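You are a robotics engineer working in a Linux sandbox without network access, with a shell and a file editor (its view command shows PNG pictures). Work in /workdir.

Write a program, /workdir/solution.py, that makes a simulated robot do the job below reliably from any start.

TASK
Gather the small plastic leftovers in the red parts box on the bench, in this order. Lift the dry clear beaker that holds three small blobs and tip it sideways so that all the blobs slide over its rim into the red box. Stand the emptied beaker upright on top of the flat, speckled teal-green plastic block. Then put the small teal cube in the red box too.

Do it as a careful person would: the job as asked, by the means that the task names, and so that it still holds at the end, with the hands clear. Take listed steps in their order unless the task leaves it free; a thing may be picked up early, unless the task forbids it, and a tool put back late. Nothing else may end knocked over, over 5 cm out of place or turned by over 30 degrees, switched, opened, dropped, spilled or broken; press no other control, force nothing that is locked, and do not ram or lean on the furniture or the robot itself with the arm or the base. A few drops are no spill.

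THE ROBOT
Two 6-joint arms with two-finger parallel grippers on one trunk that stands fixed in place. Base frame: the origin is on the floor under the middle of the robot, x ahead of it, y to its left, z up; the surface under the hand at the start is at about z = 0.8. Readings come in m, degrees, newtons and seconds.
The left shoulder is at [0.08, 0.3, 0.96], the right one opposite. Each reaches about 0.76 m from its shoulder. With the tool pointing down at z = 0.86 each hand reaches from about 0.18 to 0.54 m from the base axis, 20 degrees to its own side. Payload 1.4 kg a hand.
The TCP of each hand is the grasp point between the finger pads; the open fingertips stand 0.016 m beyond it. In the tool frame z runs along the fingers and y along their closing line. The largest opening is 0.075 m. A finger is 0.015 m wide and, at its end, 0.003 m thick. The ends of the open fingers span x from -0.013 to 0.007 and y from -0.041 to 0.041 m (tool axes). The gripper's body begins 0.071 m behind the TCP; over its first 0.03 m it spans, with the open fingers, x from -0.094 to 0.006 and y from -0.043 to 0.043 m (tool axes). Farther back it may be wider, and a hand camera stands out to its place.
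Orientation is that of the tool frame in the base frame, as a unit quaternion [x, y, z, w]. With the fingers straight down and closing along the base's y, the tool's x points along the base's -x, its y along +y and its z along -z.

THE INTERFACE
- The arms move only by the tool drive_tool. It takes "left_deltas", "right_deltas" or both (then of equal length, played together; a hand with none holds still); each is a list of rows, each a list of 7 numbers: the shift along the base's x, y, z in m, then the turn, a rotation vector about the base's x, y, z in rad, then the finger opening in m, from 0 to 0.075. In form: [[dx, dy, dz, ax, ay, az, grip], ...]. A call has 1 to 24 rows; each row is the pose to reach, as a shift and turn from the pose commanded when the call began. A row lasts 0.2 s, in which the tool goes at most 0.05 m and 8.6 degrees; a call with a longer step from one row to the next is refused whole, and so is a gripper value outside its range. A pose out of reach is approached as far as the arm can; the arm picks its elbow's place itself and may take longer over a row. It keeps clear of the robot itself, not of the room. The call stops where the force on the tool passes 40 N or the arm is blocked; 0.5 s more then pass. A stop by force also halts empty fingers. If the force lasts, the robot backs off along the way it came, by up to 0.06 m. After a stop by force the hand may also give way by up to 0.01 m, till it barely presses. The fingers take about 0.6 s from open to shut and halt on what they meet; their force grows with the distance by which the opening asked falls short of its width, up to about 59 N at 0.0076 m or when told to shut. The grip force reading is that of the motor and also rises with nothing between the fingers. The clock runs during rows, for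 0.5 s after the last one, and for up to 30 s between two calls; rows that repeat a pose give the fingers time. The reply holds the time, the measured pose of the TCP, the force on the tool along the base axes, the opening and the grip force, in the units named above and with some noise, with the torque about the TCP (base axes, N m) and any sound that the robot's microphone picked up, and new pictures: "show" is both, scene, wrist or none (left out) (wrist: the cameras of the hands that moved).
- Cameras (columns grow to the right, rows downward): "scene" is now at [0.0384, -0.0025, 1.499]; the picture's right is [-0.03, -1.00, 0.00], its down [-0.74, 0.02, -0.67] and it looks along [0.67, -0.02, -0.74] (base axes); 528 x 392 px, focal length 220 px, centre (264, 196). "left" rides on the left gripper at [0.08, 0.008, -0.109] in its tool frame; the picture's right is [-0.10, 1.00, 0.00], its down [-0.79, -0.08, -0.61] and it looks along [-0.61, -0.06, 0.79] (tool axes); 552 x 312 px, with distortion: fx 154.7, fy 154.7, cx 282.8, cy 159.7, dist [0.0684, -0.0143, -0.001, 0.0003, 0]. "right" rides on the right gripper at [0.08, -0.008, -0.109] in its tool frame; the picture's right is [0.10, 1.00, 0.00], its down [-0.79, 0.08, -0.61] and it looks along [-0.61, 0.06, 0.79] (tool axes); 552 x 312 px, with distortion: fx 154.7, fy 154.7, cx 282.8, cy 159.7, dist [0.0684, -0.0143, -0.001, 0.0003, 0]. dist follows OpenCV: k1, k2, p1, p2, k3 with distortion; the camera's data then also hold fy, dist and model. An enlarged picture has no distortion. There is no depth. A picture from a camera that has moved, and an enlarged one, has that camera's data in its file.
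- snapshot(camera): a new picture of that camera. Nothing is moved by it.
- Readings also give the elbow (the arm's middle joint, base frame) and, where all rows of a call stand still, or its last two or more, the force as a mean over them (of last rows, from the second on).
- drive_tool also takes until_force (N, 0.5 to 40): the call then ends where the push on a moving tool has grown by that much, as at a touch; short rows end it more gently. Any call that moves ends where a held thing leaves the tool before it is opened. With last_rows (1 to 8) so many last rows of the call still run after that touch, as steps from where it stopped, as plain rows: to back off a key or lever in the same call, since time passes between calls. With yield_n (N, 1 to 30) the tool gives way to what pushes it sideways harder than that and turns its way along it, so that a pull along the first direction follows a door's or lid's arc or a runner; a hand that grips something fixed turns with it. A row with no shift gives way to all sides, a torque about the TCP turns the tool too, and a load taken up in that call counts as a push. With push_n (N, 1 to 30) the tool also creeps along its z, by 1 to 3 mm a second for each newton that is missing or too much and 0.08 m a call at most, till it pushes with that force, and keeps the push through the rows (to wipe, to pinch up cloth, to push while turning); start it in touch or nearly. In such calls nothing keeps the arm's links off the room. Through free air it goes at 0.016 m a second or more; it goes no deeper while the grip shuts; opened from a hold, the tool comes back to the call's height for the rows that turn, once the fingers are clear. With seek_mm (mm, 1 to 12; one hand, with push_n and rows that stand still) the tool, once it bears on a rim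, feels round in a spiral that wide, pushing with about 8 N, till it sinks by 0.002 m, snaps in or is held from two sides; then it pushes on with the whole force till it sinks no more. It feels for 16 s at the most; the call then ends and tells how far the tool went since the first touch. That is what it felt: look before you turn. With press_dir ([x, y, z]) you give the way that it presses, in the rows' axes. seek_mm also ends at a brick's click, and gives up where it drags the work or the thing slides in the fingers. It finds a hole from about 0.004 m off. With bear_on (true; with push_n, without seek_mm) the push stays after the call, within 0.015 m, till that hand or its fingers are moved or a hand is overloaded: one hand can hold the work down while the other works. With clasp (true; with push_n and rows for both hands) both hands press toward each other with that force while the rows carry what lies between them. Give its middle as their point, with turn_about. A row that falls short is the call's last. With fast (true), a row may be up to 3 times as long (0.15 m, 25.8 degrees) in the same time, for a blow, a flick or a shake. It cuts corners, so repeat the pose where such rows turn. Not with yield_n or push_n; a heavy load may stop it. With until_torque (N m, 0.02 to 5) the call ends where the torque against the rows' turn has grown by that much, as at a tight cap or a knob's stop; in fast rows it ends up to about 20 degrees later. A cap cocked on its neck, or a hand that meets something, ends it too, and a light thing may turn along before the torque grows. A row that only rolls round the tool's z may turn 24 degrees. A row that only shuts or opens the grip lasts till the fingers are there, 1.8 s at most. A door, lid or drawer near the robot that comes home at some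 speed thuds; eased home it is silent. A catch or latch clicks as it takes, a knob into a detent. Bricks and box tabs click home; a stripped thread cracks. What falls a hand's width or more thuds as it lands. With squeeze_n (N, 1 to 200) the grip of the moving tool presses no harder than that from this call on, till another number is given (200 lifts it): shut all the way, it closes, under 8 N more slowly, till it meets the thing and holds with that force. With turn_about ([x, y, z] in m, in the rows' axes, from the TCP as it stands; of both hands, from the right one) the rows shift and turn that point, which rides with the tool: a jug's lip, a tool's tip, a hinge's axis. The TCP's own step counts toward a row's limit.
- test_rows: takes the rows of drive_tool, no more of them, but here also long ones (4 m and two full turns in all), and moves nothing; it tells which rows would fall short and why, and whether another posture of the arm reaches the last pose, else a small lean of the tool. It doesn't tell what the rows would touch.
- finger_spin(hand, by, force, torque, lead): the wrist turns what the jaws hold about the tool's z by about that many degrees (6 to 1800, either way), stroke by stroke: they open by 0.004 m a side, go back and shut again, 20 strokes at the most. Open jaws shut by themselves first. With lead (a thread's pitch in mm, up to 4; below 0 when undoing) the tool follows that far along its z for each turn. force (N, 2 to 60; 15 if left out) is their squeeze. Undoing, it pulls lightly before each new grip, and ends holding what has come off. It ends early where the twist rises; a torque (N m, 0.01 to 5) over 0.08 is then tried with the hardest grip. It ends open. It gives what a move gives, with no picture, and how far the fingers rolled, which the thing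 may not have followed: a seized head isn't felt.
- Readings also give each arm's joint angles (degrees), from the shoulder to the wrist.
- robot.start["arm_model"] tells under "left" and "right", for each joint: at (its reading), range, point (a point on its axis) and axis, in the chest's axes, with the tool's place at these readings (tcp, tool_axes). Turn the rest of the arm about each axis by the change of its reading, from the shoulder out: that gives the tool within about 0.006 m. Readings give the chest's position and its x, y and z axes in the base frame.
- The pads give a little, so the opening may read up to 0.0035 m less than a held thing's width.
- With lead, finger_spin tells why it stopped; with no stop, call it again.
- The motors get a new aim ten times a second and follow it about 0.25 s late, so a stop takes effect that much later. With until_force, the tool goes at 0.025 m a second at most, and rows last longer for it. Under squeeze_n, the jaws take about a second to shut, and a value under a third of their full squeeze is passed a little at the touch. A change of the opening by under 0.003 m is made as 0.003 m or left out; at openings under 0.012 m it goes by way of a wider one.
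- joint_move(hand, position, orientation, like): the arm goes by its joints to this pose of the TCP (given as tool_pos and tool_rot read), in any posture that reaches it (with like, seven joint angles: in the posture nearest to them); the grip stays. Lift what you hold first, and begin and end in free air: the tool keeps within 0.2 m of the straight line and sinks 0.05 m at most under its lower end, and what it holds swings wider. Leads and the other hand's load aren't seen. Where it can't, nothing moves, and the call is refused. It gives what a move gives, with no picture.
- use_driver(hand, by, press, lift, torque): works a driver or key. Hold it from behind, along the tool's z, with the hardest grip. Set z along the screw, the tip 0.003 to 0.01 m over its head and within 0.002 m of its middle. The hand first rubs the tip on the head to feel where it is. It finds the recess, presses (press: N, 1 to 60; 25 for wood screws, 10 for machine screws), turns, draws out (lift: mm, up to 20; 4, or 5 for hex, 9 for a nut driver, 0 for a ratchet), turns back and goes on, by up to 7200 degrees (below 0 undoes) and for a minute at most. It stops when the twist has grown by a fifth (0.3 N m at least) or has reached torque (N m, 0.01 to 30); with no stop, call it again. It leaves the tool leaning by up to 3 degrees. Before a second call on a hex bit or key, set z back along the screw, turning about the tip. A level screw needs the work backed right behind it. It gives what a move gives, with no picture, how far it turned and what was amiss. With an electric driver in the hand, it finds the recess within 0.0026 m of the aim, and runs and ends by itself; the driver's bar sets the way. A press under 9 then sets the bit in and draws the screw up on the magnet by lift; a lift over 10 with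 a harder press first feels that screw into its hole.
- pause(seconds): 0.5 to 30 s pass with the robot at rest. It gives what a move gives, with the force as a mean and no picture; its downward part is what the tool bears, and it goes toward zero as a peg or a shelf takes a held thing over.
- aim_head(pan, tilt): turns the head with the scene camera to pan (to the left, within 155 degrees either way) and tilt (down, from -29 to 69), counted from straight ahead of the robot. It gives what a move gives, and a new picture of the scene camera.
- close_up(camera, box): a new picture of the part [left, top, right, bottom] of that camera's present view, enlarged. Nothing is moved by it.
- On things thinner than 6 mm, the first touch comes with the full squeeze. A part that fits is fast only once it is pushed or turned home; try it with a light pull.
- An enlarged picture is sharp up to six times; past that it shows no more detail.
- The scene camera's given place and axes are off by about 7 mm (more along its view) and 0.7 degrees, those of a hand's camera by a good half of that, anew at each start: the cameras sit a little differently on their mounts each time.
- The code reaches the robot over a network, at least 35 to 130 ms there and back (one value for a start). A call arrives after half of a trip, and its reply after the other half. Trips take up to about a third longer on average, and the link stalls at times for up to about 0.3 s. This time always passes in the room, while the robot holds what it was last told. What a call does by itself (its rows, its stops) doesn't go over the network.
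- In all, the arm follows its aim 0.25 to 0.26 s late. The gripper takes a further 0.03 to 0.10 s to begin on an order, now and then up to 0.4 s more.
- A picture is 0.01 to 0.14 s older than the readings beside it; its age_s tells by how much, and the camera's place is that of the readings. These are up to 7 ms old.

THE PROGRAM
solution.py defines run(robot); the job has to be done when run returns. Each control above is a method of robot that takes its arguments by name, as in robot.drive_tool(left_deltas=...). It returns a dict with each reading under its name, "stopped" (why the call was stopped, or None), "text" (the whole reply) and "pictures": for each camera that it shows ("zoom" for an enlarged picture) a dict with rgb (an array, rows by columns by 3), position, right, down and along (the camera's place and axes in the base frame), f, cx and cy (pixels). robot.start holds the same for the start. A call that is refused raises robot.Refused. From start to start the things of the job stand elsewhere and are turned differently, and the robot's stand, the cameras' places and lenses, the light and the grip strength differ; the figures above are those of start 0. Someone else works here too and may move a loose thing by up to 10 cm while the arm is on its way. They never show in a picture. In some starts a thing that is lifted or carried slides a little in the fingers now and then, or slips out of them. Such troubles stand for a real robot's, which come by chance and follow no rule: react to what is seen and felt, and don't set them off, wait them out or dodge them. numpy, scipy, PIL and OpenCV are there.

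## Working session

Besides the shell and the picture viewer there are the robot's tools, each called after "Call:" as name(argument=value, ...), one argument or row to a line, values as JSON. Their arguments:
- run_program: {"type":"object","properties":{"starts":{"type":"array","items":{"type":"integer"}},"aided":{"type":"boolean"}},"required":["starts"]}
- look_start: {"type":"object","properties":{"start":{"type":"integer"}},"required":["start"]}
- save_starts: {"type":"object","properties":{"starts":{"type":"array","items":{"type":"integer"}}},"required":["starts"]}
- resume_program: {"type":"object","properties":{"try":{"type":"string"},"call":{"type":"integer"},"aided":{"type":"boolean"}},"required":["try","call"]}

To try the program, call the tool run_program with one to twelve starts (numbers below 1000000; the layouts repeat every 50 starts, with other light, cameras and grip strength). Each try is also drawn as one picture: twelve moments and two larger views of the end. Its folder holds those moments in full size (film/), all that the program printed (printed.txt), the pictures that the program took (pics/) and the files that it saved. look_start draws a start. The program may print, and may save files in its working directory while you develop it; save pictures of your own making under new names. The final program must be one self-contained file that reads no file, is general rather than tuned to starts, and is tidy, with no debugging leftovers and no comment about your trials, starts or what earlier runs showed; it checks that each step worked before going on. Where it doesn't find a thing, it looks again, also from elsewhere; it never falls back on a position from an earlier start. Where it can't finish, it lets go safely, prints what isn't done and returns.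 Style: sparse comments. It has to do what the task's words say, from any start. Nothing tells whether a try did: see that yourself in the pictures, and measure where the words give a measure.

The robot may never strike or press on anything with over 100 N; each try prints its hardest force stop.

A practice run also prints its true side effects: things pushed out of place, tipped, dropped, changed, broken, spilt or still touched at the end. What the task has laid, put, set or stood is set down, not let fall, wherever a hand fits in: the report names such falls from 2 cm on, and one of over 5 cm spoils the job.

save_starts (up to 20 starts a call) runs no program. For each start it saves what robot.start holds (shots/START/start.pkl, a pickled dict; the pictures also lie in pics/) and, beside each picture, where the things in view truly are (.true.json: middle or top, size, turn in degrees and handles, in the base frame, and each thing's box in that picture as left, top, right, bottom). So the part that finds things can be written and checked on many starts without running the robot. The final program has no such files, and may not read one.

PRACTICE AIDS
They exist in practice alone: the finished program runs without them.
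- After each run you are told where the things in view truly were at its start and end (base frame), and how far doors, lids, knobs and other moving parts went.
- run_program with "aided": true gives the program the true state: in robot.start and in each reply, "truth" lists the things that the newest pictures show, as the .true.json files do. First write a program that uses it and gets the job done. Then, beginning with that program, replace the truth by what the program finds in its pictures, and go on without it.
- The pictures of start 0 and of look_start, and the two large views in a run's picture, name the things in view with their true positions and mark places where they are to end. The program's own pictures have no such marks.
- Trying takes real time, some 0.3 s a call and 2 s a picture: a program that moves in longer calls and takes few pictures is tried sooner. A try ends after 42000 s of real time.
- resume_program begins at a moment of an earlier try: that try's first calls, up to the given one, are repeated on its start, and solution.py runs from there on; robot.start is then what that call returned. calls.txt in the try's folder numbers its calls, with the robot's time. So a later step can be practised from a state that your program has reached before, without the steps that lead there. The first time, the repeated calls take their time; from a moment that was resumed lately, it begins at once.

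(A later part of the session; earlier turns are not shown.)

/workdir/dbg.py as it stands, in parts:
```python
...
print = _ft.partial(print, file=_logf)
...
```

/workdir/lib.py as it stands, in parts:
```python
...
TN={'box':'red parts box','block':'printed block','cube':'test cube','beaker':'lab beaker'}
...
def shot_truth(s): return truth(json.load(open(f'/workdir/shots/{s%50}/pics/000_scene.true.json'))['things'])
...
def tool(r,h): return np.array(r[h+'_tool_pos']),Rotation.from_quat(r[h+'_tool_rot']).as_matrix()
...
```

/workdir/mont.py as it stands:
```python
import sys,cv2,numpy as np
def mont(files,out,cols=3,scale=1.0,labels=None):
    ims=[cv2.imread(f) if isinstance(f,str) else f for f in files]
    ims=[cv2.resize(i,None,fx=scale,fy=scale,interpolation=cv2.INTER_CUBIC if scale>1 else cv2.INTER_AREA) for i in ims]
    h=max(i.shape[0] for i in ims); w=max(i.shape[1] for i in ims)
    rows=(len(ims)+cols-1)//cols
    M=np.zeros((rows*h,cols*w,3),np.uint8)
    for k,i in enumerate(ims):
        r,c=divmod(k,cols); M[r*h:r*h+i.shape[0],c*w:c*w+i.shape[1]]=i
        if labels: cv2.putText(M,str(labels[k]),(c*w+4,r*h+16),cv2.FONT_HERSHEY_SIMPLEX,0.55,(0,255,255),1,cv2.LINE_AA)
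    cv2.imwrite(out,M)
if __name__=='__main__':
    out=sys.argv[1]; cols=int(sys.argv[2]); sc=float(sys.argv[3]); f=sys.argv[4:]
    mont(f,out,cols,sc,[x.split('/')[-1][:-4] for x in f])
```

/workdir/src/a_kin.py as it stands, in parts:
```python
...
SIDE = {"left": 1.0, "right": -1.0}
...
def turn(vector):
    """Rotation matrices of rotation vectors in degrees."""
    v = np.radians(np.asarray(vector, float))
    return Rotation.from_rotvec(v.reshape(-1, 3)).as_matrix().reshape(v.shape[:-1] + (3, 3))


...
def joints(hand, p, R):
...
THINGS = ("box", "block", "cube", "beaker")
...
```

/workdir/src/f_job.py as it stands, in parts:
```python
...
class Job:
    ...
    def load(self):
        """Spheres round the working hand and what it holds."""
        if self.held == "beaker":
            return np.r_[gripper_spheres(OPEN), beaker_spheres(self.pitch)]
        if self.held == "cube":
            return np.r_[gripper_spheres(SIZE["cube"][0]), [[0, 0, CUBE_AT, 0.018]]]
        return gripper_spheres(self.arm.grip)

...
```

```bash
cd /workdir && ls runs/ && cat runs/010_start0/log.txt | cut -c1-260
```

```text
003_start0
004_start2
005_start2
005_start21
005_start8
006_start2
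007_start2
008_start2
009_start2
009_start8
010_start0
010_start10
010_start18
#1 t2.2 l n7 d[-0.   0.  80.8] p[0.3933, 0.3001, 0.9646] q[ 0 25 78 79 90  0] F[1.0, -1.3, -1.2] gap 0.075 0.1 
#2 t4.9 l n10 d[-66.  124.6 106.3] p[0.3295, 0.4238, 1.0765] q[-24 -10  94  65  90   1] F[1.8, -1.3, 2.9] gap 0.075 0.0 
#3 t7.0 r n7 d[-0.   0.  84.6] p[0.396, -0.3004, 0.9641] q[ 0 25 78 78 90  0] F[-1.2, 0.1, -1.5] gap 0.075 0.0 
#4 t9.6 r n10 d[ -68.7 -124.3  106.8] p[0.3289, -0.4245, 1.0772] q[-25 -10  94  66  90   0] F[2.4, 1.2, 0.9] gap 0.075 0.1 
#5 close_up
#6 close_up
#7 close_up
  survey {'box': [0.5525, -0.0973, 88.2717], 'block': [0.412, 0.2073, 90.5267], 'cube': [0.8148, 0.2238, 12.3228], 'beaker': [0.4711, 0.0808, 207.0]}
== take_beaker
  plan_beaker (np.float64(0.8805971476949165), 'right', 32.0, np.float64(42.80444055222634))
#8 t17.4 r n16 d[138.1 372.5 -55.8] p[0.4637, -0.0552, 1.0222] q[31 33 53 68 90  0] F[-5.4, -3.3, -2.9] gap 0.075 0.0 
#9 snapshot
  agree {'box': [1.0, 0.0, 77.0], 'block': [1.0, 0.0, 34.0], 'cube': [0.0, 1.0, 6.0], 'beaker': [0.62, 0.0, 42.0]} J [ 0.2 -0.9  0.9 -0.2 -0.7  2.2] L [ 0.1 -0.1 -0.  -1.1 -0.3 -0.6]
Setback: the cube is not where it was
#10 t21.1 r n13 d[-136.4 -369.5   48.7] p[0.333, -0.4229, 1.0693] q[-24  -9  95  64  91   1] F[3.5, -0.8, 2.9] gap 0.075 0.0 
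#11 close_up
#12 close_up
#13 close_up
  survey {'box': [0.5601, -0.0945, 88.4961], 'block': [0.4186, 0.2096, 90.7423], 'cube': [0.4068, -0.1584, 79.8023], 'beaker': [0.4781, 0.0833, 207.0]}
== take_beaker
  plan_beaker (np.float64(0.8805933535203297), 'right', 32.0, np.float64(42.51434281372813))
#14 t27.7 r n15 d[ 94.3 325.3 -48.7] p[0.4226, -0.1003, 1.0222] q[29 18 75 61 90 -2] F[-2.5, -0.9, -1.3] gap 0.075 0.1 
#15 snapshot
  agree {'box': [1.0, 0.0, 78.0], 'block': [0.78, 0.0, 32.0], 'beaker': [0.31, 0.0, 42.0]} J [ 0.2 -0.8  0.8 -0.3 -0.7  2.3] L [ 0.1 -0.1 -0.1 -0.5 -1.  -0. ]
  plan_beaker (np.float64(0.8866772315564267), 'right', 32.0, np.float64(42.59701152052779))
#16 t31.5 r n10 d[ 55.2 176.5 -66.9] p[0.4774, 0.0772, 0.9564] q[42 41 61 39 91 -2] F[-4.1, -5.1, -1.4] gap 0.075 0.1 
#17 snapshot
  agree {'box': [1.0, 0.0, 40.0], 'block': [1.0, 0.0, 50.0], 'beaker': [0.6, 0.0, 42.0]} J [ 0.5 -0.3  0.5 -0.3 -0.6  2.6] L [-0.  -0.  -0.  -1.3 -0.7 -0.9]
#18 t35.1 r n13 d[-37.2 -39.3 -21.8] p[0.4427, 0.043, 0.9275] q[ 42  20 111  -8  91  -3] F[3.7, 3.1, 0.7] gap 0.075 0.2 
#19 t37.0 r n6 d[ -2.5  -5.1 -33.1] p[0.4404, 0.0381, 0.9053] q[ 42  21 116 -17  91  -3] F[-0.2, 0.8, 2.2] gap 0.075 0.1 
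#20 t38.2 r n3 d[ -0.2  -0.2 -10.9] p[0.4393, 0.037, 0.8938] q[ 42  22 117 -17  90  -3] F[-1.8, -0.5, 1.0] gap 0.075 0.1 
  settled [-0.9 -0.9 -0.6] side -0.1 [ 0.1 -0.2  0.2]
#21 snapshot
  agree {'box': [0.96, 0.0, 51.0], 'block': [0.86, 0.0, 50.0]} J [ 0.5 -0.1 -0.1  0.2 -0.8  2.4] L [-0.3  0.   0.3 -0.9  1.5  0.4]
#22 close_up
#23 t40.8 r n7 d[ 19.3  14.5 -12.9] p[0.4555, 0.05, 0.8778] q[ 42  28 112 -18  90  -2] F[-2.9, -2.8, -0.1] gap 0.075 0.1 
#24 t42.0 r n3 d[3.1 1.5 3.1] p[0.4599, 0.0519, 0.8802] q[ 42  29 111 -18  90  -2] F[-2.9, -1.6, 0.4] gap 0.075 0.1 
  settled [ 1.3  0.4 -0.7] side -0.6 [0.1 0.1 0.1]
#25 t44.9 r n11 d[ 25.1  23.5 -15.4] p[0.4862, 0.0755, 0.8674] q[ 42  37 102 -17  90  -2] F[-4.3, -2.8, 0.4] gap 0.075 0.0 
  settled [1.2 0.1 2.6] side -0.7 [ 0.4 -0.3  0. ]
#26 close_up
#27 t47.1 r n5 d[0. 0. 0.] p[0.4862, 0.0759, 0.8678] q[ 42  37 101 -17  90  -2] F[-2.1, -1.6, 2.0] gap 0.0678 29.7 
#28 t49.0 r n6 d[  0.2   0.2 100.9] p[0.4828, 0.0719, 0.9448] q[42 29 92  3 90 -2] F[0.7, 0.6, -3.3] gap 0.0678 29.7 
#29 close_up
== pour
#30 t53.0 r n15 d[ 137.9 -236.    17.1] p[0.6223, -0.1617, 0.9773] q[ 18  44  51  51  90 -73] F[-6.7, -2.1, -2.4] gap 0.0678 29.5 
#31 snapshot
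  agree {'box': [0.75, 0.05, 104.0], 'block': [0.5, 0.0, 28.0], 'cube': [0.83, 0.0, 6.0]} J [ 0.5 -0.1 -0.1 -0.2 -0.7  2.4] L [-0.1 -0.2 -0.2  0.7 -0.3  0.1]
#32 t56.4 r n12 d[-11.3  16.2 -35.7] p[0.6129, -0.1441, 0.9428] q[ 30  45  72  26 128 -87] F[-0.8, -0.9, -0.4] gap 0.0678 29.8 
  settled [1.9 1.4 1.3] side -2.6 [0.6 0.3 1.1]
#33 t61.9 r n24 d[-10.3  18.7   6.7] p[0.6061, -0.1267, 0.9532] q[  34   51   81   -3  152 -112] F[0.6, 0.9, 0.9] gap 0.0678 29.3 
#34 close_up
#35 t65.5 r n14 d[ 12.  -35.7   8.6] p[0.6122, -0.1605, 0.9503] q[ 19  45  56  48  93 -73] F[-2.8, 0.2, -2.5] gap 0.0678 29.1 
== stand_beaker
#36 t69.3 r n15 d[-231.5  302.3   31. ] p[0.3818, 0.1384, 0.9956] q[55 36 60 44 92 -2] F[-0.2, -0.5, 1.4] gap 0.0678 29.1 
#37 snapshot
  agree {'box': [1.0, 0.0, 5.0], 'block': [0.15, 0.0, 48.0]} J [ 0.8  0.1 -0.5  0.  -0.5  2.8] L [ 0.   0.3 -0.1 -4.7 -0.5  2.3]
Setback: the block does not show where it was
#38 t74.1 r n19 d[   4.  -590.3   86.1] p[0.3859, -0.4488, 1.0705] q[-24 -20 116  27  91   0] F[3.4, -0.4, 1.3] gap 0.0678 29.7 
#39 close_up
#40 close_up
  survey {'box': [0.5629, -0.0891, 88.2492], 'block': [0.4228, 0.2155, 90.3509], 'cube': [0.4092, -0.1522, 79.6222]}
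== stand_beaker
#41 t79.9 r n22 d[  3.9 591.5 -92.3] p[0.3916, 0.1384, 0.9827] q[53 36 63 40 89 -3] F[-4.6, -5.6, -3.8] gap 0.0678 30.0 
#42 snapshot
  agree {'block': [0.36, 0.0, 50.0]} J [ 0.8  0.  -0.5  0.1 -0.5  2.8] L [-0.   0.3 -0.  -3.9 -1.2  2.6]
#43 t82.1 r n6 d[ 42.9  68.9 -30.2] p[0.4329, 0.2063, 0.954] q[54 43 68 11 91 -3] F[-1.2, -2.3, -0.1] gap 0.0678 29.5 
#44 close_up
#45 t84.3 r n7 d[  1.4   0.7 -51.4] p[0.4349, 0.2093, 0.9036] q[54 46 75  1 91 -3] F[1.3, -0.9, 1.6] gap 0.0678 29.9 
  settled [0.6 2.3 1. ] side 0.9 [ 0.1 -0.3 -0.1]
#46 t87.2 r n11 d[ -0.1  -0.2 -40.9] p[0.4416, 0.2185, 0.8932] q[54 48 78 -9 91 -3] F[-0.1, -0.8, 4.7] gap 0.0678 29.6 
#47 t89.0 r n5 d[0. 0. 0.] p[0.4403, 0.2165, 0.8831] q[54 49 78 -8 90 -3] F[-1.5, -0.5, 2.8] gap 0.075 0.0 
#48 t92.5 r n14 d[-17.7 -24.4   6. ] p[0.4178, 0.1873, 0.8596] q[ 54  44  89 -11  90  -3] F[5.0, 5.6, -1.8] gap 0.075 0.0 
#49 t95.1 r n10 d[-22.7 -33.4  51.6] p[0.3975, 0.1563, 0.9165] q[54 31 98 -8 90 -3] F[2.6, 4.6, -0.4] gap 0.075 0.1 
#50 t97.0 r n6 d[ 0.3  0.4 78. ] p[0.3967, 0.1543, 0.9851] q[54 26 88  7 90 -3] F[0.8, 1.0, -2.6] gap 0.075 0.1 
#51 t101.5 r n19 d[ -69.4 -579.    85.8] p[0.331, -0.4262, 1.0842] q[-25  -9  92  66  90   0] F[2.6, 0.5, 1.2] gap 0.075 0.1 
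#52 close_up
#53 close_up
  survey {'box': [0.5624, -0.089, 88.1784], 'block': [0.4224, 0.2156, 90.4293], 'cube': [0.4088, -0.1519, 79.6425]}
== take_cube
#54 t106.2 r n15 d[ 96.9 318.3 -67.6] p[0.4221, -0.1053, 1.0152] q[29 17 78 59 90 -2] F[-3.9, -2.3, -2.4] gap 0.075 0.0 
#55 snapshot
  agree {'box': [1.0, 0.0, 80.0], 'block': [0.78, 0.0, 32.0]} J [ 0.9  0.2 -0.6  0.1 -0.4  2.9] L [-0.1 -0.1 -0.2 -1.2  0.5  1.3]
#56 t109.4 r n10 d[-37.9 -51.6 -64.1] p[0.3873, -0.1562, 0.9506] q[24 16 92 60 99 31] F[1.2, 0.6, 0.6] gap 0.075 0.2 
#57 snapshot
  agree {'box': [0.79, 0.01, 77.0], 'block': [0.94, 0.0, 16.0], 'cube': [1.0, 0.0, 24.0]} J [ 0.8  0.1 -0.5 -0.  -0.6  2.8] L [ 0.1 -0.  -0.2 -2.4  1.1  1.4]
#58 t111.5 r n5 d[ 21.6  -7.2 -57.7] p[0.4058, -0.1644, 0.8914] q[ 24  15 109  37 104  30] F[3.8, 2.1, -0.6] gap 0.0549 0.0 
#59 t113.4 r n6 d[  2.9   0.9 -33.4] p[0.4104, -0.1629, 0.8646] q[ 25  17 113  28 104  29] F[-0.3, 1.1, 1.5] gap 0.0549 0.1 
#60 snapshot
  agree {'box': [0.62, 0.01, 91.0], 'cube': [1.0, 0.0, 36.0]} J [ 0.8 -0.1 -0.  -0.4 -0.6  2.8] L [ 0.3 -0.3 -0.1 -3.3 -0.2  0.1]
#61 t115.1 r n4 d[-1.   1.4 -9.7] p[0.407, -0.1636, 0.853] q[ 25  19 113  28 105  29] F[-2.3, -1.8, 0.1] gap 0.0549 0.2 
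  settled [-2.4 -2.1 -2. ] side -2.5 [-0.3  0.2  0.3]
#62 t117.4 r n8 d[  2.4   2.  -31.1] p[0.4144, -0.1603, 0.8255] q[ 25  23 114  23 105  29] F[0.8, -0.4, 1.7] gap 0.0549 0.1 
#63 t118.6 r n3 d[-5.  -1.3 -5.6] p[0.41, -0.1623, 0.8188] q[ 25  23 116  21 105  29] F[0.8, 0.4, 1.3] gap 0.0549 0.1 
  settled [ 0.7 -0.7 -1.1] side -0.6 [-0.  -0.1 -0.1]
#64 t121.9 r n5 d[0. 0. 0.] p[0.4091, -0.1633, 0.817] q[ 25  23 116  20 105  29] F[1.0, 0.4, 0.6] gap 0.0245 22.6 
#65 t124.1 r n8 d[  0.3   0.1 111.9] p[0.4055, -0.1643, 0.9213] q[ 25  14 103  44 105  29] F[0.4, -0.3, -1.0] gap 0.0245 22.3 
== stow_cube
#66 t128.1 r n16 d[115.8  43.9  34.8] p[0.5209, -0.1175, 0.964] q[22 43 49 66 91 -2] F[-6.4, -3.2, -2.4] gap 0.0245 21.9 
#67 snapshot
  agree {'box': [0.83, 0.0, 105.0], 'block': [1.0, 0.0, 32.0]} J [ 0.8 -0.2  0.  -0.4 -0.4  2.8] L [-0.2 -0.4 -0.2 -1.5  1.1  0.6]
stow 2.4510407367042077 [0.0248 0.0513 0.0236] [ 0.3714  0.049  -0.9272]
#68 t130.5 r n6 d[ -0.6  42.2 -57.7] p[0.5219, -0.0754, 0.9114] q[27 48 52 59 97 15] F[-1.5, -1.3, 1.3] gap 0.0245 22.5 
#69 snapshot
  agree {'box': [0.85, 0.03, 115.0], 'block': [1.0, 0.0, 11.0]} J [ 0.8 -0.2  0.  -0.4 -0.4  2.9] L [-0.3 -0.3 -0.1  1.5 -0.4 -0.3]
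#70 t133.0 r n8 d[ -7.3   2.4 -44.1] p[0.5164, -0.0738, 0.8662] q[27 48 62 50 98 16] F[1.1, -0.2, 1.6] gap 0.0245 22.7 
  settled [ 1.8 -0.8 -1.1] side -1.0 [-0.   0.3 -0. ]
#71 t135.3 r n8 d[ -1.9   0.7 -31.9] p[0.5146, -0.0734, 0.8358] q[28 49 68 44 98 17] F[1.1, -0.9, 1.4] gap 0.0245 22.6 
  settled [ 0.1 -0.4  1.5] side -0.4 [ 0.1  0.2 -0. ]
#72 t137.1 r n6 d[ -0.1   0.3 -17.5] p[0.5167, -0.072, 0.8208] q[28 50 69 40 98 17] F[2.3, 0.9, 2.8] gap 0.0245 22.3 
#73 t139.0 r n5 d[0. 0. 0.] p[0.5172, -0.0711, 0.8196] q[28 50 70 39 98 17] F[2.5, 1.1, 3.7] gap 0.0405 0.1 
#74 t141.8 r n11 d[-2.5 -1.9 87.7] p[0.5088, -0.0762, 0.891] q[28 48 57 58 98 17] F[-0.8, 0.5, -1.2] gap 0.0405 0.1 
#75 snapshot
#76 t143.8 r n6 d[-17.7  -8.9  77.8] p[0.4925, -0.0846, 0.9656] q[28 45 44 73 98 17] F[0.2, -0.4, -0.7] gap 0.0405 0.1 
#77 t147.6 r n15 d[-165.2 -340.1  105.3] p[0.3288, -0.4249, 1.0809] q[-25 -10  93  66  90   0] F[3.5, -0.5, 2.9] gap 0.0405 0.1 
#78 close_up
#79 close_up
  survey {'box': [0.5636, -0.0906, 88.4696], 'block': [0.4228, 0.2146, 90.6602]}
```

```bash
cd /workdir && cat > t8.py <<'E'
from lib import *
log=pickle.load(open(f'runs/{sys.argv[1]}/log.pkl','rb'))
h=sys.argv[2]
p,R=tool(log[0][2],h)
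for i,(n,kw,r) in enumerate(log):
    if n=='drive_tool' and h+'_deltas' in kw:
        d=np.array(kw[h+'_deltas'][-1]); p=p+d[:3]; R=turn(np.degrees(d[3:6]))@R
        pm,Rm=tool(r,h)
        print(i,np.round((p-pm)*1000,1),np.round(joints(h,p,R)-joints(h,pm,Rm),1),np.round(joints(h,pm,Rm)), r[h+'_finger_gap'])
E
python t8.py 010_start0 right; python - <<'E'
import pickle
log=pickle.load(open('/workdir/runs/010_start0/log.pkl','rb'))
print(log[46][2]['text'][:1500]); print(log[46][2].keys())
for t in log[0][2]['truth']: print(t if isinstance(t,str) else {k:t[k] for k in ('name','centre','size','yaw') if k in t})
E
```

```text
3 [1.5 0.2 5.9] [ 0.  -0.5 -0.8  0.4 -0.   0. ] [ 0. 25. 78. 78. 90. -0.] 0.075
4 [-0.1  0.  -0.4] [-0.1 -0.4  0.6 -0.5 -0.2 -0.2] [-25. -10.  93.  66.  90.   0.] 0.075
8 [ 3.2  3.2 -1.3] [ 0.2  1.  -1.2  0.   0.3  0. ] [31. 34. 52. 68. 90. -0.] 0.075
10 [-2.4  1.5  0.3] [ 0.  -0.7  0.5  0.  -0.1  0. ] [-24.  -9.  95.  64.  91.   1.] 0.075
14 [ 2.3  4.1 -1.4] [ 0.5  0.8 -0.7 -0.2  0.3 -0. ] [29. 18. 75. 61. 90. -2.] 0.075
16 [ 2.7  3.1 -2.4] [ 0.1  0.8 -0.5 -0.6  0.2 -0.2] [42. 41. 61. 39. 91. -2.] 0.075
18 [ 0.2 -2.   4.7] [-0.2 -0.9  0.9 -0.9 -0.1 -0.2] [ 42.  20. 111.  -8.  91.  -3.] 0.075
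19 [ 0.  -2.2 -6.2] [-0.3  0.5  0.7 -1.  -0.4 -0.3] [ 42.  21. 116. -16.  91.  -3.] 0.075
20 [ 0.9 -1.3 -5.6] [-0.2  0.7  0.1 -0.4 -0.2 -0.1] [ 42.  22. 117. -17.  90.  -3.] 0.075
23 [ 4.1  0.2 -2.5] [-0.3  0.9 -0.6 -0.5  0.1  0.2] [ 42.  28. 112. -18.  90.  -3.] 0.075
24 [ 2.8 -0.1 -1.7] [-0.1  0.6 -0.3 -0.5  0.3  0.2] [ 42.  29. 111. -18.  90.  -2.] 0.075
25 [ 1.6 -0.3 -4.3] [ 0.   0.8 -0.4  0.   0.5  0.2] [ 42.  37. 102. -17.  91.  -2.] 0.075
27 [ 1.6 -0.7 -4.7] [-0.   0.8 -0.3 -0.1  0.5  0.2] [ 42.  37. 101. -17.  91.  -2.] 0.0678
28 [ 5.2  3.5 19.2] [ 0.1 -1.  -1.2 -0.5  0.6  0.1] [42. 29. 92.  3. 90. -2.] 0.0678
30 [3.6 1.1 3.8] [ 0.1  0.1 -0.6 -0.5  0.3 -0.4] [ 18.  44.  51.  51.  90. -73.] 0.0678
32 [ 1.7 -0.2  2.6] [ 0.1  0.2 -0.1 -0.9  1.2 -0.5] [ 29.  45.  72.  26. 128. -87.] 0.0678
33 [-1.8  1.1 -1.1] [ 0.3  0.5  0.1 -1.2  1.3 -0.6] [  34.   51.   81.   -3.  152. -112.] 0.0678
35 [ 4.  -0.9 10.4] [-0.2 -0.8 -0.1 -0.9  0.1 -0.1] [ 19.  45.  56.  49.  93. -73.] 0.0678
36 [ 2.9  2.6 -3.8] [-0.1  0.6  0.  -1.   0.1  0.3] [55. 36. 60. 44. 92. -2.] 0.0678
38 [ 2.8 -0.5  7.4] [-0.1 -0.6  0.  -1.3 -0.3  0.2] [-24. -19. 116.  27.  91.   1.] 0.0678
41 [1.  3.7 2.9] [ 0.3  0.  -0.3 -0.7  0.4 -0.1] [53. 36. 63. 40. 89. -3.] 0.0678
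43 [2.6 4.7 1.4] [ 0.1  0.5 -0.1 -1.7  0.2 -0.2] [54. 43. 68. 11. 91. -3.] 0.0678
45 [2.  2.4 0.5] [-0.   0.2  0.4 -1.7 -0.2 -0.2] [54. 46. 75.  1. 91. -3.] 0.0678
46 [ -4.9  -7.  -30. ] [-0.1  2.   0.8  0.8 -0.3 -0.3] [54. 48. 78. -9. 91. -3.] 0.0678
47 [ -3.6  -5.  -19.9] [ 0.1  1.3  0.4  0.8  0.2 -0.2] [54. 49. 78. -9. 90. -3.] 0.075
48 [ 1.3 -0.2  9.6] [-0.1 -1.2  0.6 -0.6  0.1 -0.3] [ 54.  44.  89. -11.  91.  -3.] 0.075
49 [-1.2 -2.5  4.3] [-0.  -0.9  0.4  0.5  0.1 -0.1] [54. 31. 98. -9. 90. -3.] 0.075
50 [-0.1 -0.1 13.7] [ 0.1 -1.1 -0.8  0.9  0.2 -0.1] [54. 26. 88.  7. 90. -3.] 0.075
51 [-3.7  1.4  0.3] [-0.2 -0.7  0.5  0.3 -0.2 -0. ] [-25.  -9.  91.  67.  90.  -0.] 0.075
54 [ 2.1 -1.2  1.7] [-0.1  0.1 -0.5  0.2  0.5 -0.3] [29. 17. 78. 59. 90. -2.] 0.075
56 [-1.1 -2.   2.2] [-0.1 -0.5  0.2  0.3  0.3  0.4] [24. 16. 92. 60. 99. 31.] 0.075
58 [ 2.1 -1.   3.7] [-0.1 -0.5 -0.1 -0.1  0.3 -0.5] [ 24.  15. 109.  37. 104.  30.] 0.0549
59 [ 0.4 -1.6 -2.8] [-0.   0.5 -0.1 -0.1  0.4 -0.3] [ 25.  17. 113.  29. 104.  29.] 0.0549
61 [ 2.9  0.5 -0.9] [ 0.   0.8 -0.8  0.3  0.3  0.1] [ 25.  19. 113.  29. 105.  29.] 0.0549
62 [-2.2 -0.8 -4.5] [ 0.1  0.3  0.7 -0.8  0.3  0.2] [ 25.  23. 114.  23. 105.  29.] 0.0549
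63 [-2.8 -0.1 -3.3] [ 0.3  0.2  0.6 -0.4  0.3  0.3] [ 25.  23. 116.  21. 105.  29.] 0.0549
64 [-1.9  0.9 -1.5] [0.3 0.2 0.1 0.2 0.1 0.4] [ 25.  23. 117.  20. 105.  29.] 0.0245
65 [1.9 2.1 6.1] [ 0.2 -0.3 -0.9  0.6  0.1  0.3] [ 25.  14. 103.  44. 105.  29.] 0.0245
66 [ 2.4 -0.8 -1.9] [-0.3  0.9 -1.2  0.5 -0.5 -0.5] [22. 43. 49. 66. 91. -2.] 0.0245
68 [ 0.8 -0.8 -6.9] [-0.1  1.3 -0.8  0.4  0.2  0.2] [27. 48. 52. 59. 97. 15.] 0.0245
70 [-1.   0.  -5.8] [ 0.2  0.6  0.1 -0.1  0.4  0.3] [27. 48. 62. 50. 98. 17.] 0.0245
71 [-1.1  0.4 -7.4] [ 0.2  0.8  0.2 -0.5  0.6  0.3] [28. 49. 67. 43. 98. 17.] 0.0245
72 [-3.3 -0.7 -9.9] [ 0.2  0.8  0.8 -0.7  0.4  0.2] [28. 50. 69. 40. 98. 17.] 0.0245
73 [-3.8 -1.6 -8.7] [0.1 1.  0.1 0.3 0.3 0.3] [28. 50. 70. 39. 98. 17.] 0.0405
74 [2.1 1.7 7.6] [ 0.  -0.3 -1.1  0.5  0.   0.2] [28. 48. 57. 57. 98. 17.] 0.0405
76 [ 0.8  1.1 10.8] [ 0.1 -0.9 -0.8  0.3  0.2  0.3] [28. 45. 44. 73. 98. 17.] 0.0405
77 [-0.7  1.4  0.8] [ 0.  -0.6  0.4 -0.3 -0.3 -0.1] [-25. -10.  93.  66.  90.   1.] 0.0405
time_s: 87.2
left_tool_pos: [0.3284, 0.4241, 1.0758]
left_tool_rot: [-0.212, 0.941, 0.058, 0.258]
left_wrist_force: [1.2, 0.2, 0.5]
left_mean force: [1.06, -0.1, 0.84]
left_ft_torque: [0.02, 0.01, 0.04]
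left_finger_gap: 0.075
left_grasp_force: 0.1
left_joint angles: [-24.7, -10.2, 0.0, 94.2, 65.2, 90.4, 0.6]
left_elbow: [0.036, 0.2889, 1.2199]
right_tool_pos: [0.4416, 0.2185, 0.8932]
right_tool_rot: [-0.405, 0.751, 0.218, 0.473]
right_wrist_force: [-0.1, -0.8, 4.7]
right_mean force: [-0.13, 0.11, 4.97]
right_ft_torque: [-0.17, 0.19, 0.04]
right_finger_gap: 0.0678
right_grasp_force: 29.6
right_joint angles: [54.1, 48.1, 0.0, 77.7, -8.6, 90.8, -3.1]
right_elbow: [0.1871, -0.1249, 1.1363]
right joints allow a turn about the tool's z of: [120.0, -110.0]
chest position: [0.0, -0.0001, 0.9601]
chest axes: [[1.0, 0.0, 0.0001], [0.0, 1.0, 0.0], [-0.0001, 0.0, 1.0]]
head pan, tilt: [-1.7, 47.8]
dict_keys(['stopped', 'text', 'time_s', 'left_tool_pos', 'left_tool_rot', 'left_wrist_force', 'left_mean force', 'left_ft_torque', 'left_finger_gap', 'left_grasp_force', 'left_joint angles', 'left_elbow', 'right_tool_pos', 'right_tool_rot', 'right_wrist_force', 'right_mean force', 'right_ft_torque', 'right_finger_gap', 'right_grasp_force', 'right_joint angles', 'right_elbow', "right joints allow a turn about the tool's z of", 'chest position', 'chest axes', 'head pan, tilt', 'truth', 'pictures'])
{'name': 'lab beaker', 'centre': [0.48, 0.078, 0.847], 'size': [0.075, 0.071, 0.095], 'yaw': 28.0}
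{'name': 'red parts box', 'centre': [0.564, -0.099, 0.83], 'size': [0.15, 0.2, 0.06], 'yaw': 88.0}
{'name': 'printed block', 'centre': [0.425, 0.205, 0.811], 'size': [0.1, 0.07, 0.022], 'yaw': -90.0}
{'name': 'test cube', 'centre': [0.409, -0.16, 0.812], 'size': [0.025, 0.025, 0.025], 'yaw': 172.0}
{'name': 'laptop lid', 'centre': [0.454, -0.436, 0.813]}
{'name': 'laptop', 'centre': [0.454, -0.436, 0.805], 'size': [0.31, 0.218, 0.01], 'yaw': -90.0}
{'name': 'sponge', 'centre': [0.56, 0.18, 0.816]}
{'name': 'printed bracket', 'centre': [0.503, -0.117, 0.821], 'size': [0.044, 0.028, 0.036], 'yaw': 138.0}
{'name': 'used print sheet', 'centre': [0.618, 0.375, 0.801], 'size': [0.245, 0.234, 0.002], 'yaw': -90.0}
{'name': 'cable comb', 'centre': [0.565, -0.079, 0.811], 'size': [0.06, 0.018, 0.016], 'yaw': 113.0}
{'name': 'printed bracket', 'centre': [0.623, -0.121, 0.821], 'size': [0.044, 0.028, 0.036], 'yaw': 88.0}
{'name': 'printed pot', 'centre': [0.655, 0.54, 0.822], 'size': [0.054, 0.054, 0.045], 'yaw': -90.0}
{'name': 'glue stick', 'centre': [0.76, 0.2, 0.848], 'size': [0.025, 0.024, 0.097], 'yaw': -90.0}
{'name': 'beaker of water', 'centre': [0.8, 0.285, 0.847], 'size': [0.075, 0.071, 0.095], 'yaw': -90.0}
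```

```bash
cd /workdir && cat pv.py mont.py; cut -c1-230 runs/010_start10/log.txt | sed -n 1,50p
```

```text
import pickle,sys,cv2,numpy as np
from mont import mont
# pv.py run cols scale calls...
L=pickle.load(open(f'runs/{sys.argv[1]}/log.pkl','rb')); cols=int(sys.argv[2]); sc=float(sys.argv[3])
sel=[int(a) for a in sys.argv[4:] if '-' not in a]+[i for a in sys.argv[4:] if '-' in a for i in range(int(a.split('-')[0]),int(a.split('-')[1])+1)]
ims=[];lab=[]
for i,(n,k,r) in enumerate(L):
    if i and isinstance(r,dict) and (not sel or i in sel):
        for c,p in (r.get('pictures') or {}).items():
            im=np.ascontiguousarray(p['rgb'][:,:,::-1])
            if k.get('camera') in('left','right'): im=np.ascontiguousarray(im[::-1,::-1])
            ims.append(im); lab.append(f"{i} {k.get('camera',c)}")
mont(ims,'v/a.png',cols,sc,lab)
import sys,cv2,numpy as np
def mont(files,out,cols=3,scale=1.0,labels=None):
    ims=[cv2.imread(f) if isinstance(f,str) else f for f in files]
    ims=[cv2.resize(i,None,fx=scale,fy=scale,interpolation=cv2.INTER_CUBIC if scale>1 else cv2.INTER_AREA) for i in ims]
    h=max(i.shape[0] for i in ims); w=max(i.shape[1] for i in ims)
    rows=(len(ims)+cols-1)//cols
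    M=np.zeros((rows*h,cols*w,3),np.uint8)
    for k,i in enumerate(ims):
        r,c=divmod(k,cols); M[r*h:r*h+i.shape[0],c*w:c*w+i.shape[1]]=i
        if labels: cv2.putText(M,str(labels[k]),(c*w+4,r*h+16),cv2.FONT_HERSHEY_SIMPLEX,0.55,(0,255,255),1,cv2.LINE_AA)
    cv2.imwrite(out,M)
if __name__=='__main__':
    out=sys.argv[1]; cols=int(sys.argv[2]); sc=float(sys.argv[3]); f=sys.argv[4:]
    mont(f,out,cols,sc,[x.split('/')[-1][:-4] for x in f])
#1 t2.1 l n7 d[ 0.   0.  84.9] p[0.3974, 0.3014, 0.9644] q[ 0 25 78 78 90  0] F[0.6, -0.3, -2.0] gap 0.0751 0.0 
#2 t4.7 l n10 d[-70.1 123.3 106.5] p[0.3291, 0.4225, 1.0759] q[-24 -10  94  66  90   0] F[2.9, 0.6, 2.2] gap 0.0751 0.1 
#3 t6.7 r n7 d[-0.   0.  85.6] p[0.3972, -0.2994, 0.9635] q[ 0 25 78 78 90  0] F[1.4, -1.2, -1.4] gap 0.0751 0.1 
#4 t9.3 r n10 d[ -69.9 -125.3  107.4] p[0.3275, -0.4232, 1.078] q[-25 -10  93  66  90   0] F[2.3, -0.6, 2.2] gap 0.0751 0.0 
#5 close_up
#6 close_up
#7 close_up
  survey {'box': [0.6639, -0.0934, 132.6648], 'block': [0.4408, 0.0815, 146.5622], 'cube': [0.3392, 0.025, 18.7258], 'beaker': [0.6947, 0.1128, 33.0]}
== take_beaker
  plan_beaker (np.float64(5.216127017187597), 'left', 32.0, np.float64(-16.42979799035729))
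#8 t15.7 l n17 d[ 151.6 -380.7  -88.3] p[0.4789, 0.0444, 0.9919] q[31 36 56 61 90  1] F[-4.6, 3.9, -2.0] gap 0.0751 0.2 
#9 snapshot
  agree {'box': [0.88, 0.0, 69.0], 'block': [1.0, 0.0, 22.0], 'beaker': [0.38, 0.0, 42.0]} J [ 0.3  0.2  0.4  1.  -0.2 -4.1] L [ 0.  -0.  -0.  -0.1  0.  -0. ]
  plan_beaker (np.float64(5.3385587330286866), 'left', 32.0, np.float64(-16.34992971267872))
#10 t19.3 l n9 d[161.   86.1  -5.5] p[0.6394, 0.1292, 0.9904] q[16 42 57 31 90  3] F[0.4, -0.4, 1.4] gap 0.0751 0.2 
#11 snapshot
  agree {'box': [1.0, 0.0, 67.0], 'beaker': [0.64, 0.0, 42.0]} J [ 0.5  0.   0.6  1.1 -0.1 -3.9] L [-0.  -0.  -0.1 -0.5 -0.4 -0.3]
#12 t21.8 l n8 d[  0.8   4.5 -47.5] p[0.6409, 0.1326, 0.9445] q[16 36 83  1 90  4] F[3.2, 0.1, 2.2] gap 0.0751 0.0 
#13 t23.6 l n6 d[ -0.3   1.  -41.7] p[0.6419, 0.1334, 0.903] q[16 40 88 -7 90  4] F[-0.1, -0.3, 1.9] gap 0.0751 0.0 
  settled [ 1.3 -0.2  0.2] side 0.2 [-0.3  0.1  0.1]
#14 snapshot
  agree {'box': [0.99, 0.0, 72.0]} J [ 0.4  0.5 -0.6  2.  -0.  -4.1] L [ 0.2 -0.   0.2  1.5 -0.5 -0. ]
#15 close_up
#16 t26.0 l n7 d[ 19.7  -7.  -13.2] p[0.6607, 0.1279, 0.8859] q[16 45 82 -7 90  4] F[-6.6, 1.3, 1.1] gap 0.0751 0.0 
#17 t27.1 l n3 d[ 0.9 -1.5  3.9] p[0.6622, 0.1264, 0.8892] q[16 45 81 -6 89  4] F[-4.9, 0.4, 0.7] gap 0.0751 0.0 
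  settled [ 0.6  0.  -0.7] side 0.2 [ 0.  -0.1 -0. ]
#18 t30.7 l n15 d[ 33.9  -9.9 -15.2] p[0.696, 0.1162, 0.8758] q[16 55 67 -2 90  4] F[-7.1, 1.9, 1.2] gap 0.0751 0.1 
  settled [-0.1 -0.3  1.7] side -0.3 [-0.  -0.2 -0. ]
#19 close_up
#20 t32.8 l n5 d[0. 0. 0.] p[0.697, 0.1162, 0.8762] q[16 55 67 -2 90  4] F[1.3, -0.5, 1.8] gap 0.0678 29.9 
#21 t34.8 l n7 d[ -0.1   0.  101.7] p[0.6943, 0.117, 0.9525] q[16 53 51 19 89  4] F[-2.6, 1.2, -2.8] gap 0.0678 29.5 
#22 close_up
== pour
#23 t37.7 l n14 d[  23.5 -170.1   50.5] p[0.7138, -0.0206, 1.012] q[ 27  72  14  25  83 -48] F[0.5, -0.6, -2.6] gap 0.0678 29.2 
#24 snapshot
  agree {'box': [0.97, 0.0, 72.0]} J [ 0.3  0.7 -1.   2.3 -0.1 -4.1] L [ 0.1  0.2 -0.  -0.2  1.3  0.5]
#25 t39.5 l n21 d[ -4.5 -42.5   7.5] p[0.7232, -0.0587, 1.0162] q[ 30  76  14  13  84 -60] F[0.9, 0.4, -1.7] gap 0.0678 29.8 
#26 t40.5 l n22 d[-14.6  -4.2  15.1] p[0.7247, -0.0602, 1.0421] q[ 30  75  13  10  84 -60] F[-0.3, 0.6, -3.7] gap 0.0678 30.0 
#27 t41.5 l n21 d[-18.   -1.6 -10.3] p[0.7218, -0.0598, 1.0876] q[ 30  72  13   7  84 -61] F[0.1, 1.0, -1.8] gap 0.0678 30.1 
#28 t42.5 l n21 d[-18.3  -0.2 -55.6] p[0.7249, -0.0616, 1.0649] q[ 30  76   9   9  84 -61] F[-2.9, 2.5, -7.0] gap 0.0678 29.3 
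  settled [18.3  1.9 83. ] side 82.3 [-18.4  21.2  -4.4]
#29 t47.9 l n24 d[ -5.3  -4.6 -48.8] p[0.7303, -0.0723, 1.0725] q[ 32  86   2  -4  88 -81] F[2.2, -0.3, 1.0] gap 0.0678 29.0 
#30 t53.3 l n24 d[-31.8  -1.4  -9.9] p[0.6994, -0.0776, 1.064] q[  32   99    1  -37   83 -109] F[-1.2, 0.1, 1.9] gap 0.0678 28.5 
#31 t55.1 l n6 d[-1.2 -0.5  0.2] p[0.6995, -0.0775, 1.0639] q[  32   99    1  -37   83 -109] F[-1.9, 0.6, 0.3] gap 0.0678 29.0 
#32 close_up
#33 t60.6 l n24 d[ 19.5  21.8 -85.5] p[0.7041, -0.0503, 0.9659] q[ 30  82   2  30  81 -63] F[2.2, -1.5, -1.0] gap 0.0678 29.2 
#34 t61.5 l n2 d[ -4.7   3.3 -17.4] p[0.6987, -0.0468, 0.955] q[ 29  82   2  33  80 -61] F[2.7, -2.8, -1.5] gap 0.0678 29.4 
== stand_beaker
#35 t67.5 l n24 d[-323.6  164.3   30.1] p[0.5099, 0.0468, 1.0181] q[31 61  2 89 95  3] F[-2.6, 0.8, -3.2] gap 0.0678 29.0 stopped in row 24 (left hand): the arm was blocked; the commanded pose is now the measured one
Setback: the left arm was stopped: stopped in row 24 (left hand): the arm was blocked; the commanded pose is now the measured one
```

```bash
cd /workdir && python pv.py 010_start0 3 0.9 22 26 29 34 37 44
```

```text
(no output)
```

View /workdir/v/a.png

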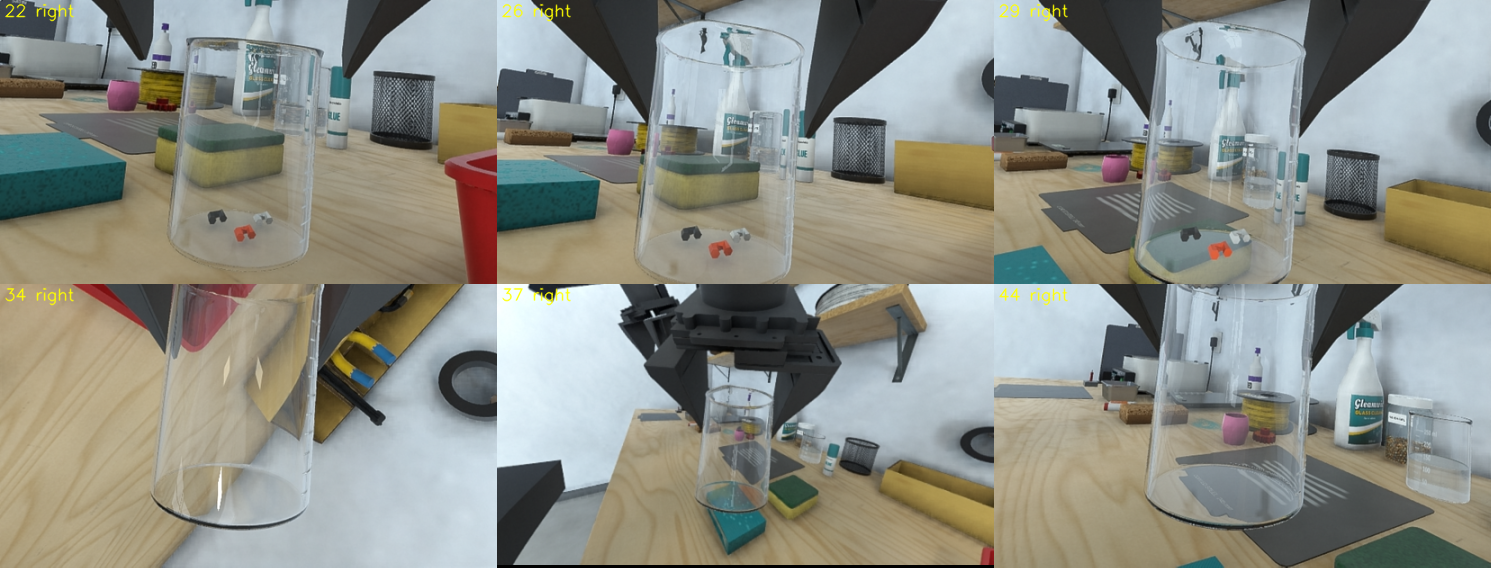

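```bash
cd /workdir && cat > t9.py <<'E'
from lib import *
for run in ['009_start2','009_start8','010_start0','010_start18','010_start10']:
    log=pickle.load(open(f'runs/{run}/log.pkl','rb'))
    for h in SIDE:
        p,R=tool(log[0][2],h); prev=joints(h,p,R); D=[]
        for i,(n,kw,r) in enumerate(log):
            if n=='drive_tool' and h+'_deltas' in kw and isinstance(r,dict):
                rows=np.array(kw[h+'_deltas']); P=np.r_[[p],p+rows[:,:3]]; RR=np.r_[[R],turn(np.degrees(rows[:,3:6]))@R]
                p,R=P[-1],RR[-1]; Q=joints(h,P,RR)
                pm,Rm=tool(r,h); q=joints(h,pm,Rm)
                if r['stopped'] or q[2]<25: break
                # last direction: change over the last 2 degrees of travel
                s=np.zeros(6)
                for k in range(1,len(Q)): s=np.clip(s+(Q[k]-Q[k-1])/1.5,-1,1)
                D.append([*s,*(Q[-1]-q),0.06<r[h+'_finger_gap']<0.072])
        D=np.array(D)
        if len(D)<8: continue
        for held in (0,1):
            d=D[D[:,12]==held]; out=[]
            for j in range(6):
                a,b=d[d[:,j]>.95,6+j],d[d[:,j]<-.95,6+j]
                out.append(f"{np.median(b) if len(b) else np.nan:5.2f}/{np.median(a) if len(a) else np.nan:5.2f}")
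            print(run,h,held,'  '.join(out))
T=[shot_truth(s) for s in range(40)]
for n in THINGS:
    a=np.array([t[n] for t in T if n in t]); print(n,len(a),a.min(0),a.max(0))
E
python t9.py 2>&1 | grep -v Warn
```

```text
Traceback (most recent call last):
  File "/workdir/t9.py", line 3, in <module>
    log=pickle.load(open(f'runs/{run}/log.pkl','rb'))
                    ~~~~^^^^^^^^^^^^^^^^^^^^^^^^^^^^
FileNotFoundError: [Errno 2] No such file or directory: 'runs/009_start2/log.pkl'
```

```bash
cd /workdir && ls runs/*/log.pkl; sed -i "s/for run in \[.*\]:/for run in [f.split('\/')[1] for f in sorted(glob.glob('runs\/*\/log.pkl'))]:/" t9.py; python t9.py 2>&1 | grep -v Warn
```

```text
runs/004_start2/log.pkl
runs/005_start2/log.pkl
runs/005_start21/log.pkl
runs/005_start8/log.pkl
runs/006_start2/log.pkl
runs/007_start2/log.pkl
runs/008_start2/log.pkl
runs/010_start0/log.pkl
runs/010_start10/log.pkl
runs/010_start18/log.pkl
Traceback (most recent call last):
  File "/workdir/t9.py", line 5, in <module>
    p,R=tool(log[0][2],h); prev=joints(h,p,R); D=[]
             ~~~~~~^^^
KeyError: 2
```

```bash
cd /workdir && sed -i "s/glob.glob('runs\/\*\/log.pkl')/glob.glob('runs\/0[1-9]*\/log.pkl')/" t9.py; python t9.py 2>&1 | grep -v Warn; du -sh runs; df -h /workdir | tail -1
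```

```text
010_start0 right 0 -0.10/ 0.13  -0.63/ 0.76  -0.77/ 0.48  -0.44/ 0.50  -0.39/ 0.29  -0.33/ 0.18
010_start0 right 1 -0.06/ 0.20  -0.77/ 0.33  -0.42/ 0.03  -1.22/-0.61   0.13/ 1.24  -0.48/ 0.21
010_start10 left 0 -0.29/ 0.05  -0.52/ 0.92  -0.58/ 0.25  -0.44/ 0.52    nan/  nan    nan/ 0.42
010_start10 left 1   nan/  nan  -1.44/  nan  -0.02/  nan    nan/-0.61    nan/  nan    nan/  nan
010_start18 right 0 -0.31/-0.01  -0.87/ 0.76  -0.53/ 0.42  -0.41/ 0.19  -0.40/ 0.10  -0.21/ 0.03
010_start18 right 1 -0.14/ 0.09  -1.43/ 0.41  -0.60/ 0.21  -1.14/-0.58  -0.84/ 0.08  -0.29/ 0.48
box 40 [   0.461   -0.244 -179.   ] [  0.752  -0.048 180.   ]
block 40 [   0.289    0.016 -178.   ] [  0.515   0.29  124.   ]
cube 40 [   0.272   -0.197 -170.   ] [  0.545   0.077 174.   ]
beaker 40 [ 0.44 -0.09 11.  ] [  0.71    0.171 356.   ]
336M	runs
/dev/vda        252G  1.8G   80G   3% /
```

```bash
cd /workdir && cat > tt.py <<'E'
from lib import *
log=pickle.load(open(f'runs/{sys.argv[1]}/log.pkl','rb')); h=sys.argv[2]; name=TN.get(sys.argv[3],sys.argv[3])
a,b=map(int,sys.argv[4].split('-'))
for i in range(a,b+1):
    n,kw,r=log[i]
    if not isinstance(r,dict): continue
    for t in r.get('truth') or []:
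        if t['name']==name:
            s=''
            if h+'_tool_pos' in r:
                p,R=tool(r,h); s=f"tool {p} in tool {np.round((np.array(t['centre'])-p)@R*1000,1)}"
            print(i,n,{k:v for k,v in t.items() if k not in('name','box','size')},s)
E
python tt.py 010_start0 right beaker 25-49
```

```text
25 drive_tool {'centre': [0.48, 0.078, 0.847], 'yaw': 28.0, 'tilt': 0, 'foot_top_z': [0.8, 0.895]} tool [0.4862 0.0755 0.8674] in tool [18.7  6.8  8. ]
26 close_up {'centre': [0.48, 0.078, 0.847], 'yaw': 28.0, 'tilt': 0, 'foot_top_z': [0.8, 0.895]} 
27 drive_tool {'centre': [0.482, 0.077, 0.848], 'yaw': 27.0, 'tilt': 0, 'foot_top_z': [0.8, 0.895]} tool [0.4862 0.0759 0.8678] in tool [18.   4.4  8.2]
28 drive_tool {'centre': [0.477, 0.073, 0.923], 'yaw': 27.0, 'tilt': 3, 'foot_top_z': [0.873, 0.973]} tool [0.4828 0.0719 0.9448] in tool [19.9  5.5  9.2]
29 close_up {'centre': [0.477, 0.073, 0.923], 'yaw': 27.0, 'tilt': 3, 'foot_top_z': [0.873, 0.973]} 
30 drive_tool {'centre': [0.625, -0.177, 0.964], 'yaw': 44.0, 'tilt': 53, 'foot_top_z': [0.895, 1.032]} tool [ 0.6223 -0.1617  0.9773] in tool [17.5  4.3  9.8]
31 snapshot {'centre': [0.625, -0.177, 0.964], 'yaw': 44.0, 'tilt': 53, 'foot_top_z': [0.895, 1.032]} 
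32 drive_tool {'centre': [0.618, -0.167, 0.94], 'yaw': 21.0, 'tilt': 92, 'foot_top_z': [0.888, 0.992]} tool [ 0.6129 -0.1441  0.9428] in tool [19.2  6.3 12.2]
33 drive_tool {'centre': [0.611, -0.15, 0.962], 'yaw': 2.0, 'tilt': 121, 'foot_top_z': [0.894, 1.029]} tool [ 0.6061 -0.1267  0.9532] in tool [20.3  6.9 13.6]
34 close_up {'centre': [0.611, -0.15, 0.962], 'yaw': 2.0, 'tilt': 121, 'foot_top_z': [0.894, 1.029]} 
35 drive_tool {'centre': [0.614, -0.176, 0.937], 'yaw': 43.0, 'tilt': 56, 'foot_top_z': [0.868, 1.005]} tool [ 0.6122 -0.1605  0.9503] in tool [16.8  5.1 10.6]
36 drive_tool {'centre': [0.372, 0.135, 0.973], 'yaw': 38.0, 'tilt': 19, 'foot_top_z': [0.913, 1.033]} tool [0.3818 0.1384 0.9956] in tool [20.6  7.4 11.7]
37 snapshot {'centre': [0.372, 0.135, 0.973], 'yaw': 38.0, 'tilt': 19, 'foot_top_z': [0.913, 1.033]} 
38 drive_tool {'centre': [0.385, -0.448, 1.052], 'yaw': -41.0, 'tilt': 3, 'foot_top_z': [1.002, 1.102]} tool [ 0.3859 -0.4488  1.0705] in tool [16.1  0.4  9.3]
39 close_up {'centre': [0.386, -0.447, 1.052], 'yaw': -41.0, 'tilt': 3, 'foot_top_z': [1.002, 1.103]} 
40 close_up {'centre': [0.386, -0.447, 1.052], 'yaw': -41.0, 'tilt': 3, 'foot_top_z': [1.002, 1.103]} 
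41 drive_tool {'centre': [0.382, 0.135, 0.96], 'yaw': 39.0, 'tilt': 18, 'foot_top_z': [0.901, 1.019]} tool [0.3916 0.1384 0.9827] in tool [20.9  6.7 11.7]
42 snapshot {'centre': [0.382, 0.135, 0.96], 'yaw': 39.0, 'tilt': 18, 'foot_top_z': [0.901, 1.019]} 
43 drive_tool {'centre': [0.429, 0.206, 0.931], 'yaw': 40.0, 'tilt': 2, 'foot_top_z': [0.882, 0.98]} tool [0.4329 0.2063 0.954 ] in tool [20.5  4.2 10.2]
44 close_up {'centre': [0.429, 0.206, 0.931], 'yaw': 40.0, 'tilt': 2, 'foot_top_z': [0.882, 0.98]} 
45 drive_tool {'centre': [0.43, 0.209, 0.88], 'yaw': 40.0, 'tilt': 1, 'foot_top_z': [0.832, 0.929]} tool [0.4349 0.2093 0.9036] in tool [21.4  5.1  9.8]
46 drive_tool {'centre': [0.438, 0.22, 0.872], 'yaw': 40.0, 'tilt': 4, 'foot_top_z': [0.821, 0.922]} tool [0.4416 0.2185 0.8932] in tool [19.   5.   8.8]
47 drive_tool {'centre': [0.44, 0.221, 0.869], 'yaw': 40.0, 'tilt': 0, 'foot_top_z': [0.822, 0.917]} tool [0.4403 0.2165 0.8831] in tool [10.6  3.6  9.7]
48 drive_tool {'centre': [0.44, 0.221, 0.869], 'yaw': 40.0, 'tilt': 0, 'foot_top_z': [0.822, 0.917]} tool [0.4178 0.1873 0.8596] in tool [-29.4   0.4  29.2]
49 drive_tool {'centre': [0.44, 0.221, 0.869], 'yaw': 40.0, 'tilt': 0, 'foot_top_z': [0.822, 0.917]} tool [0.3975 0.1563 0.9165] in tool [ 1.   4.5 90.7]
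```

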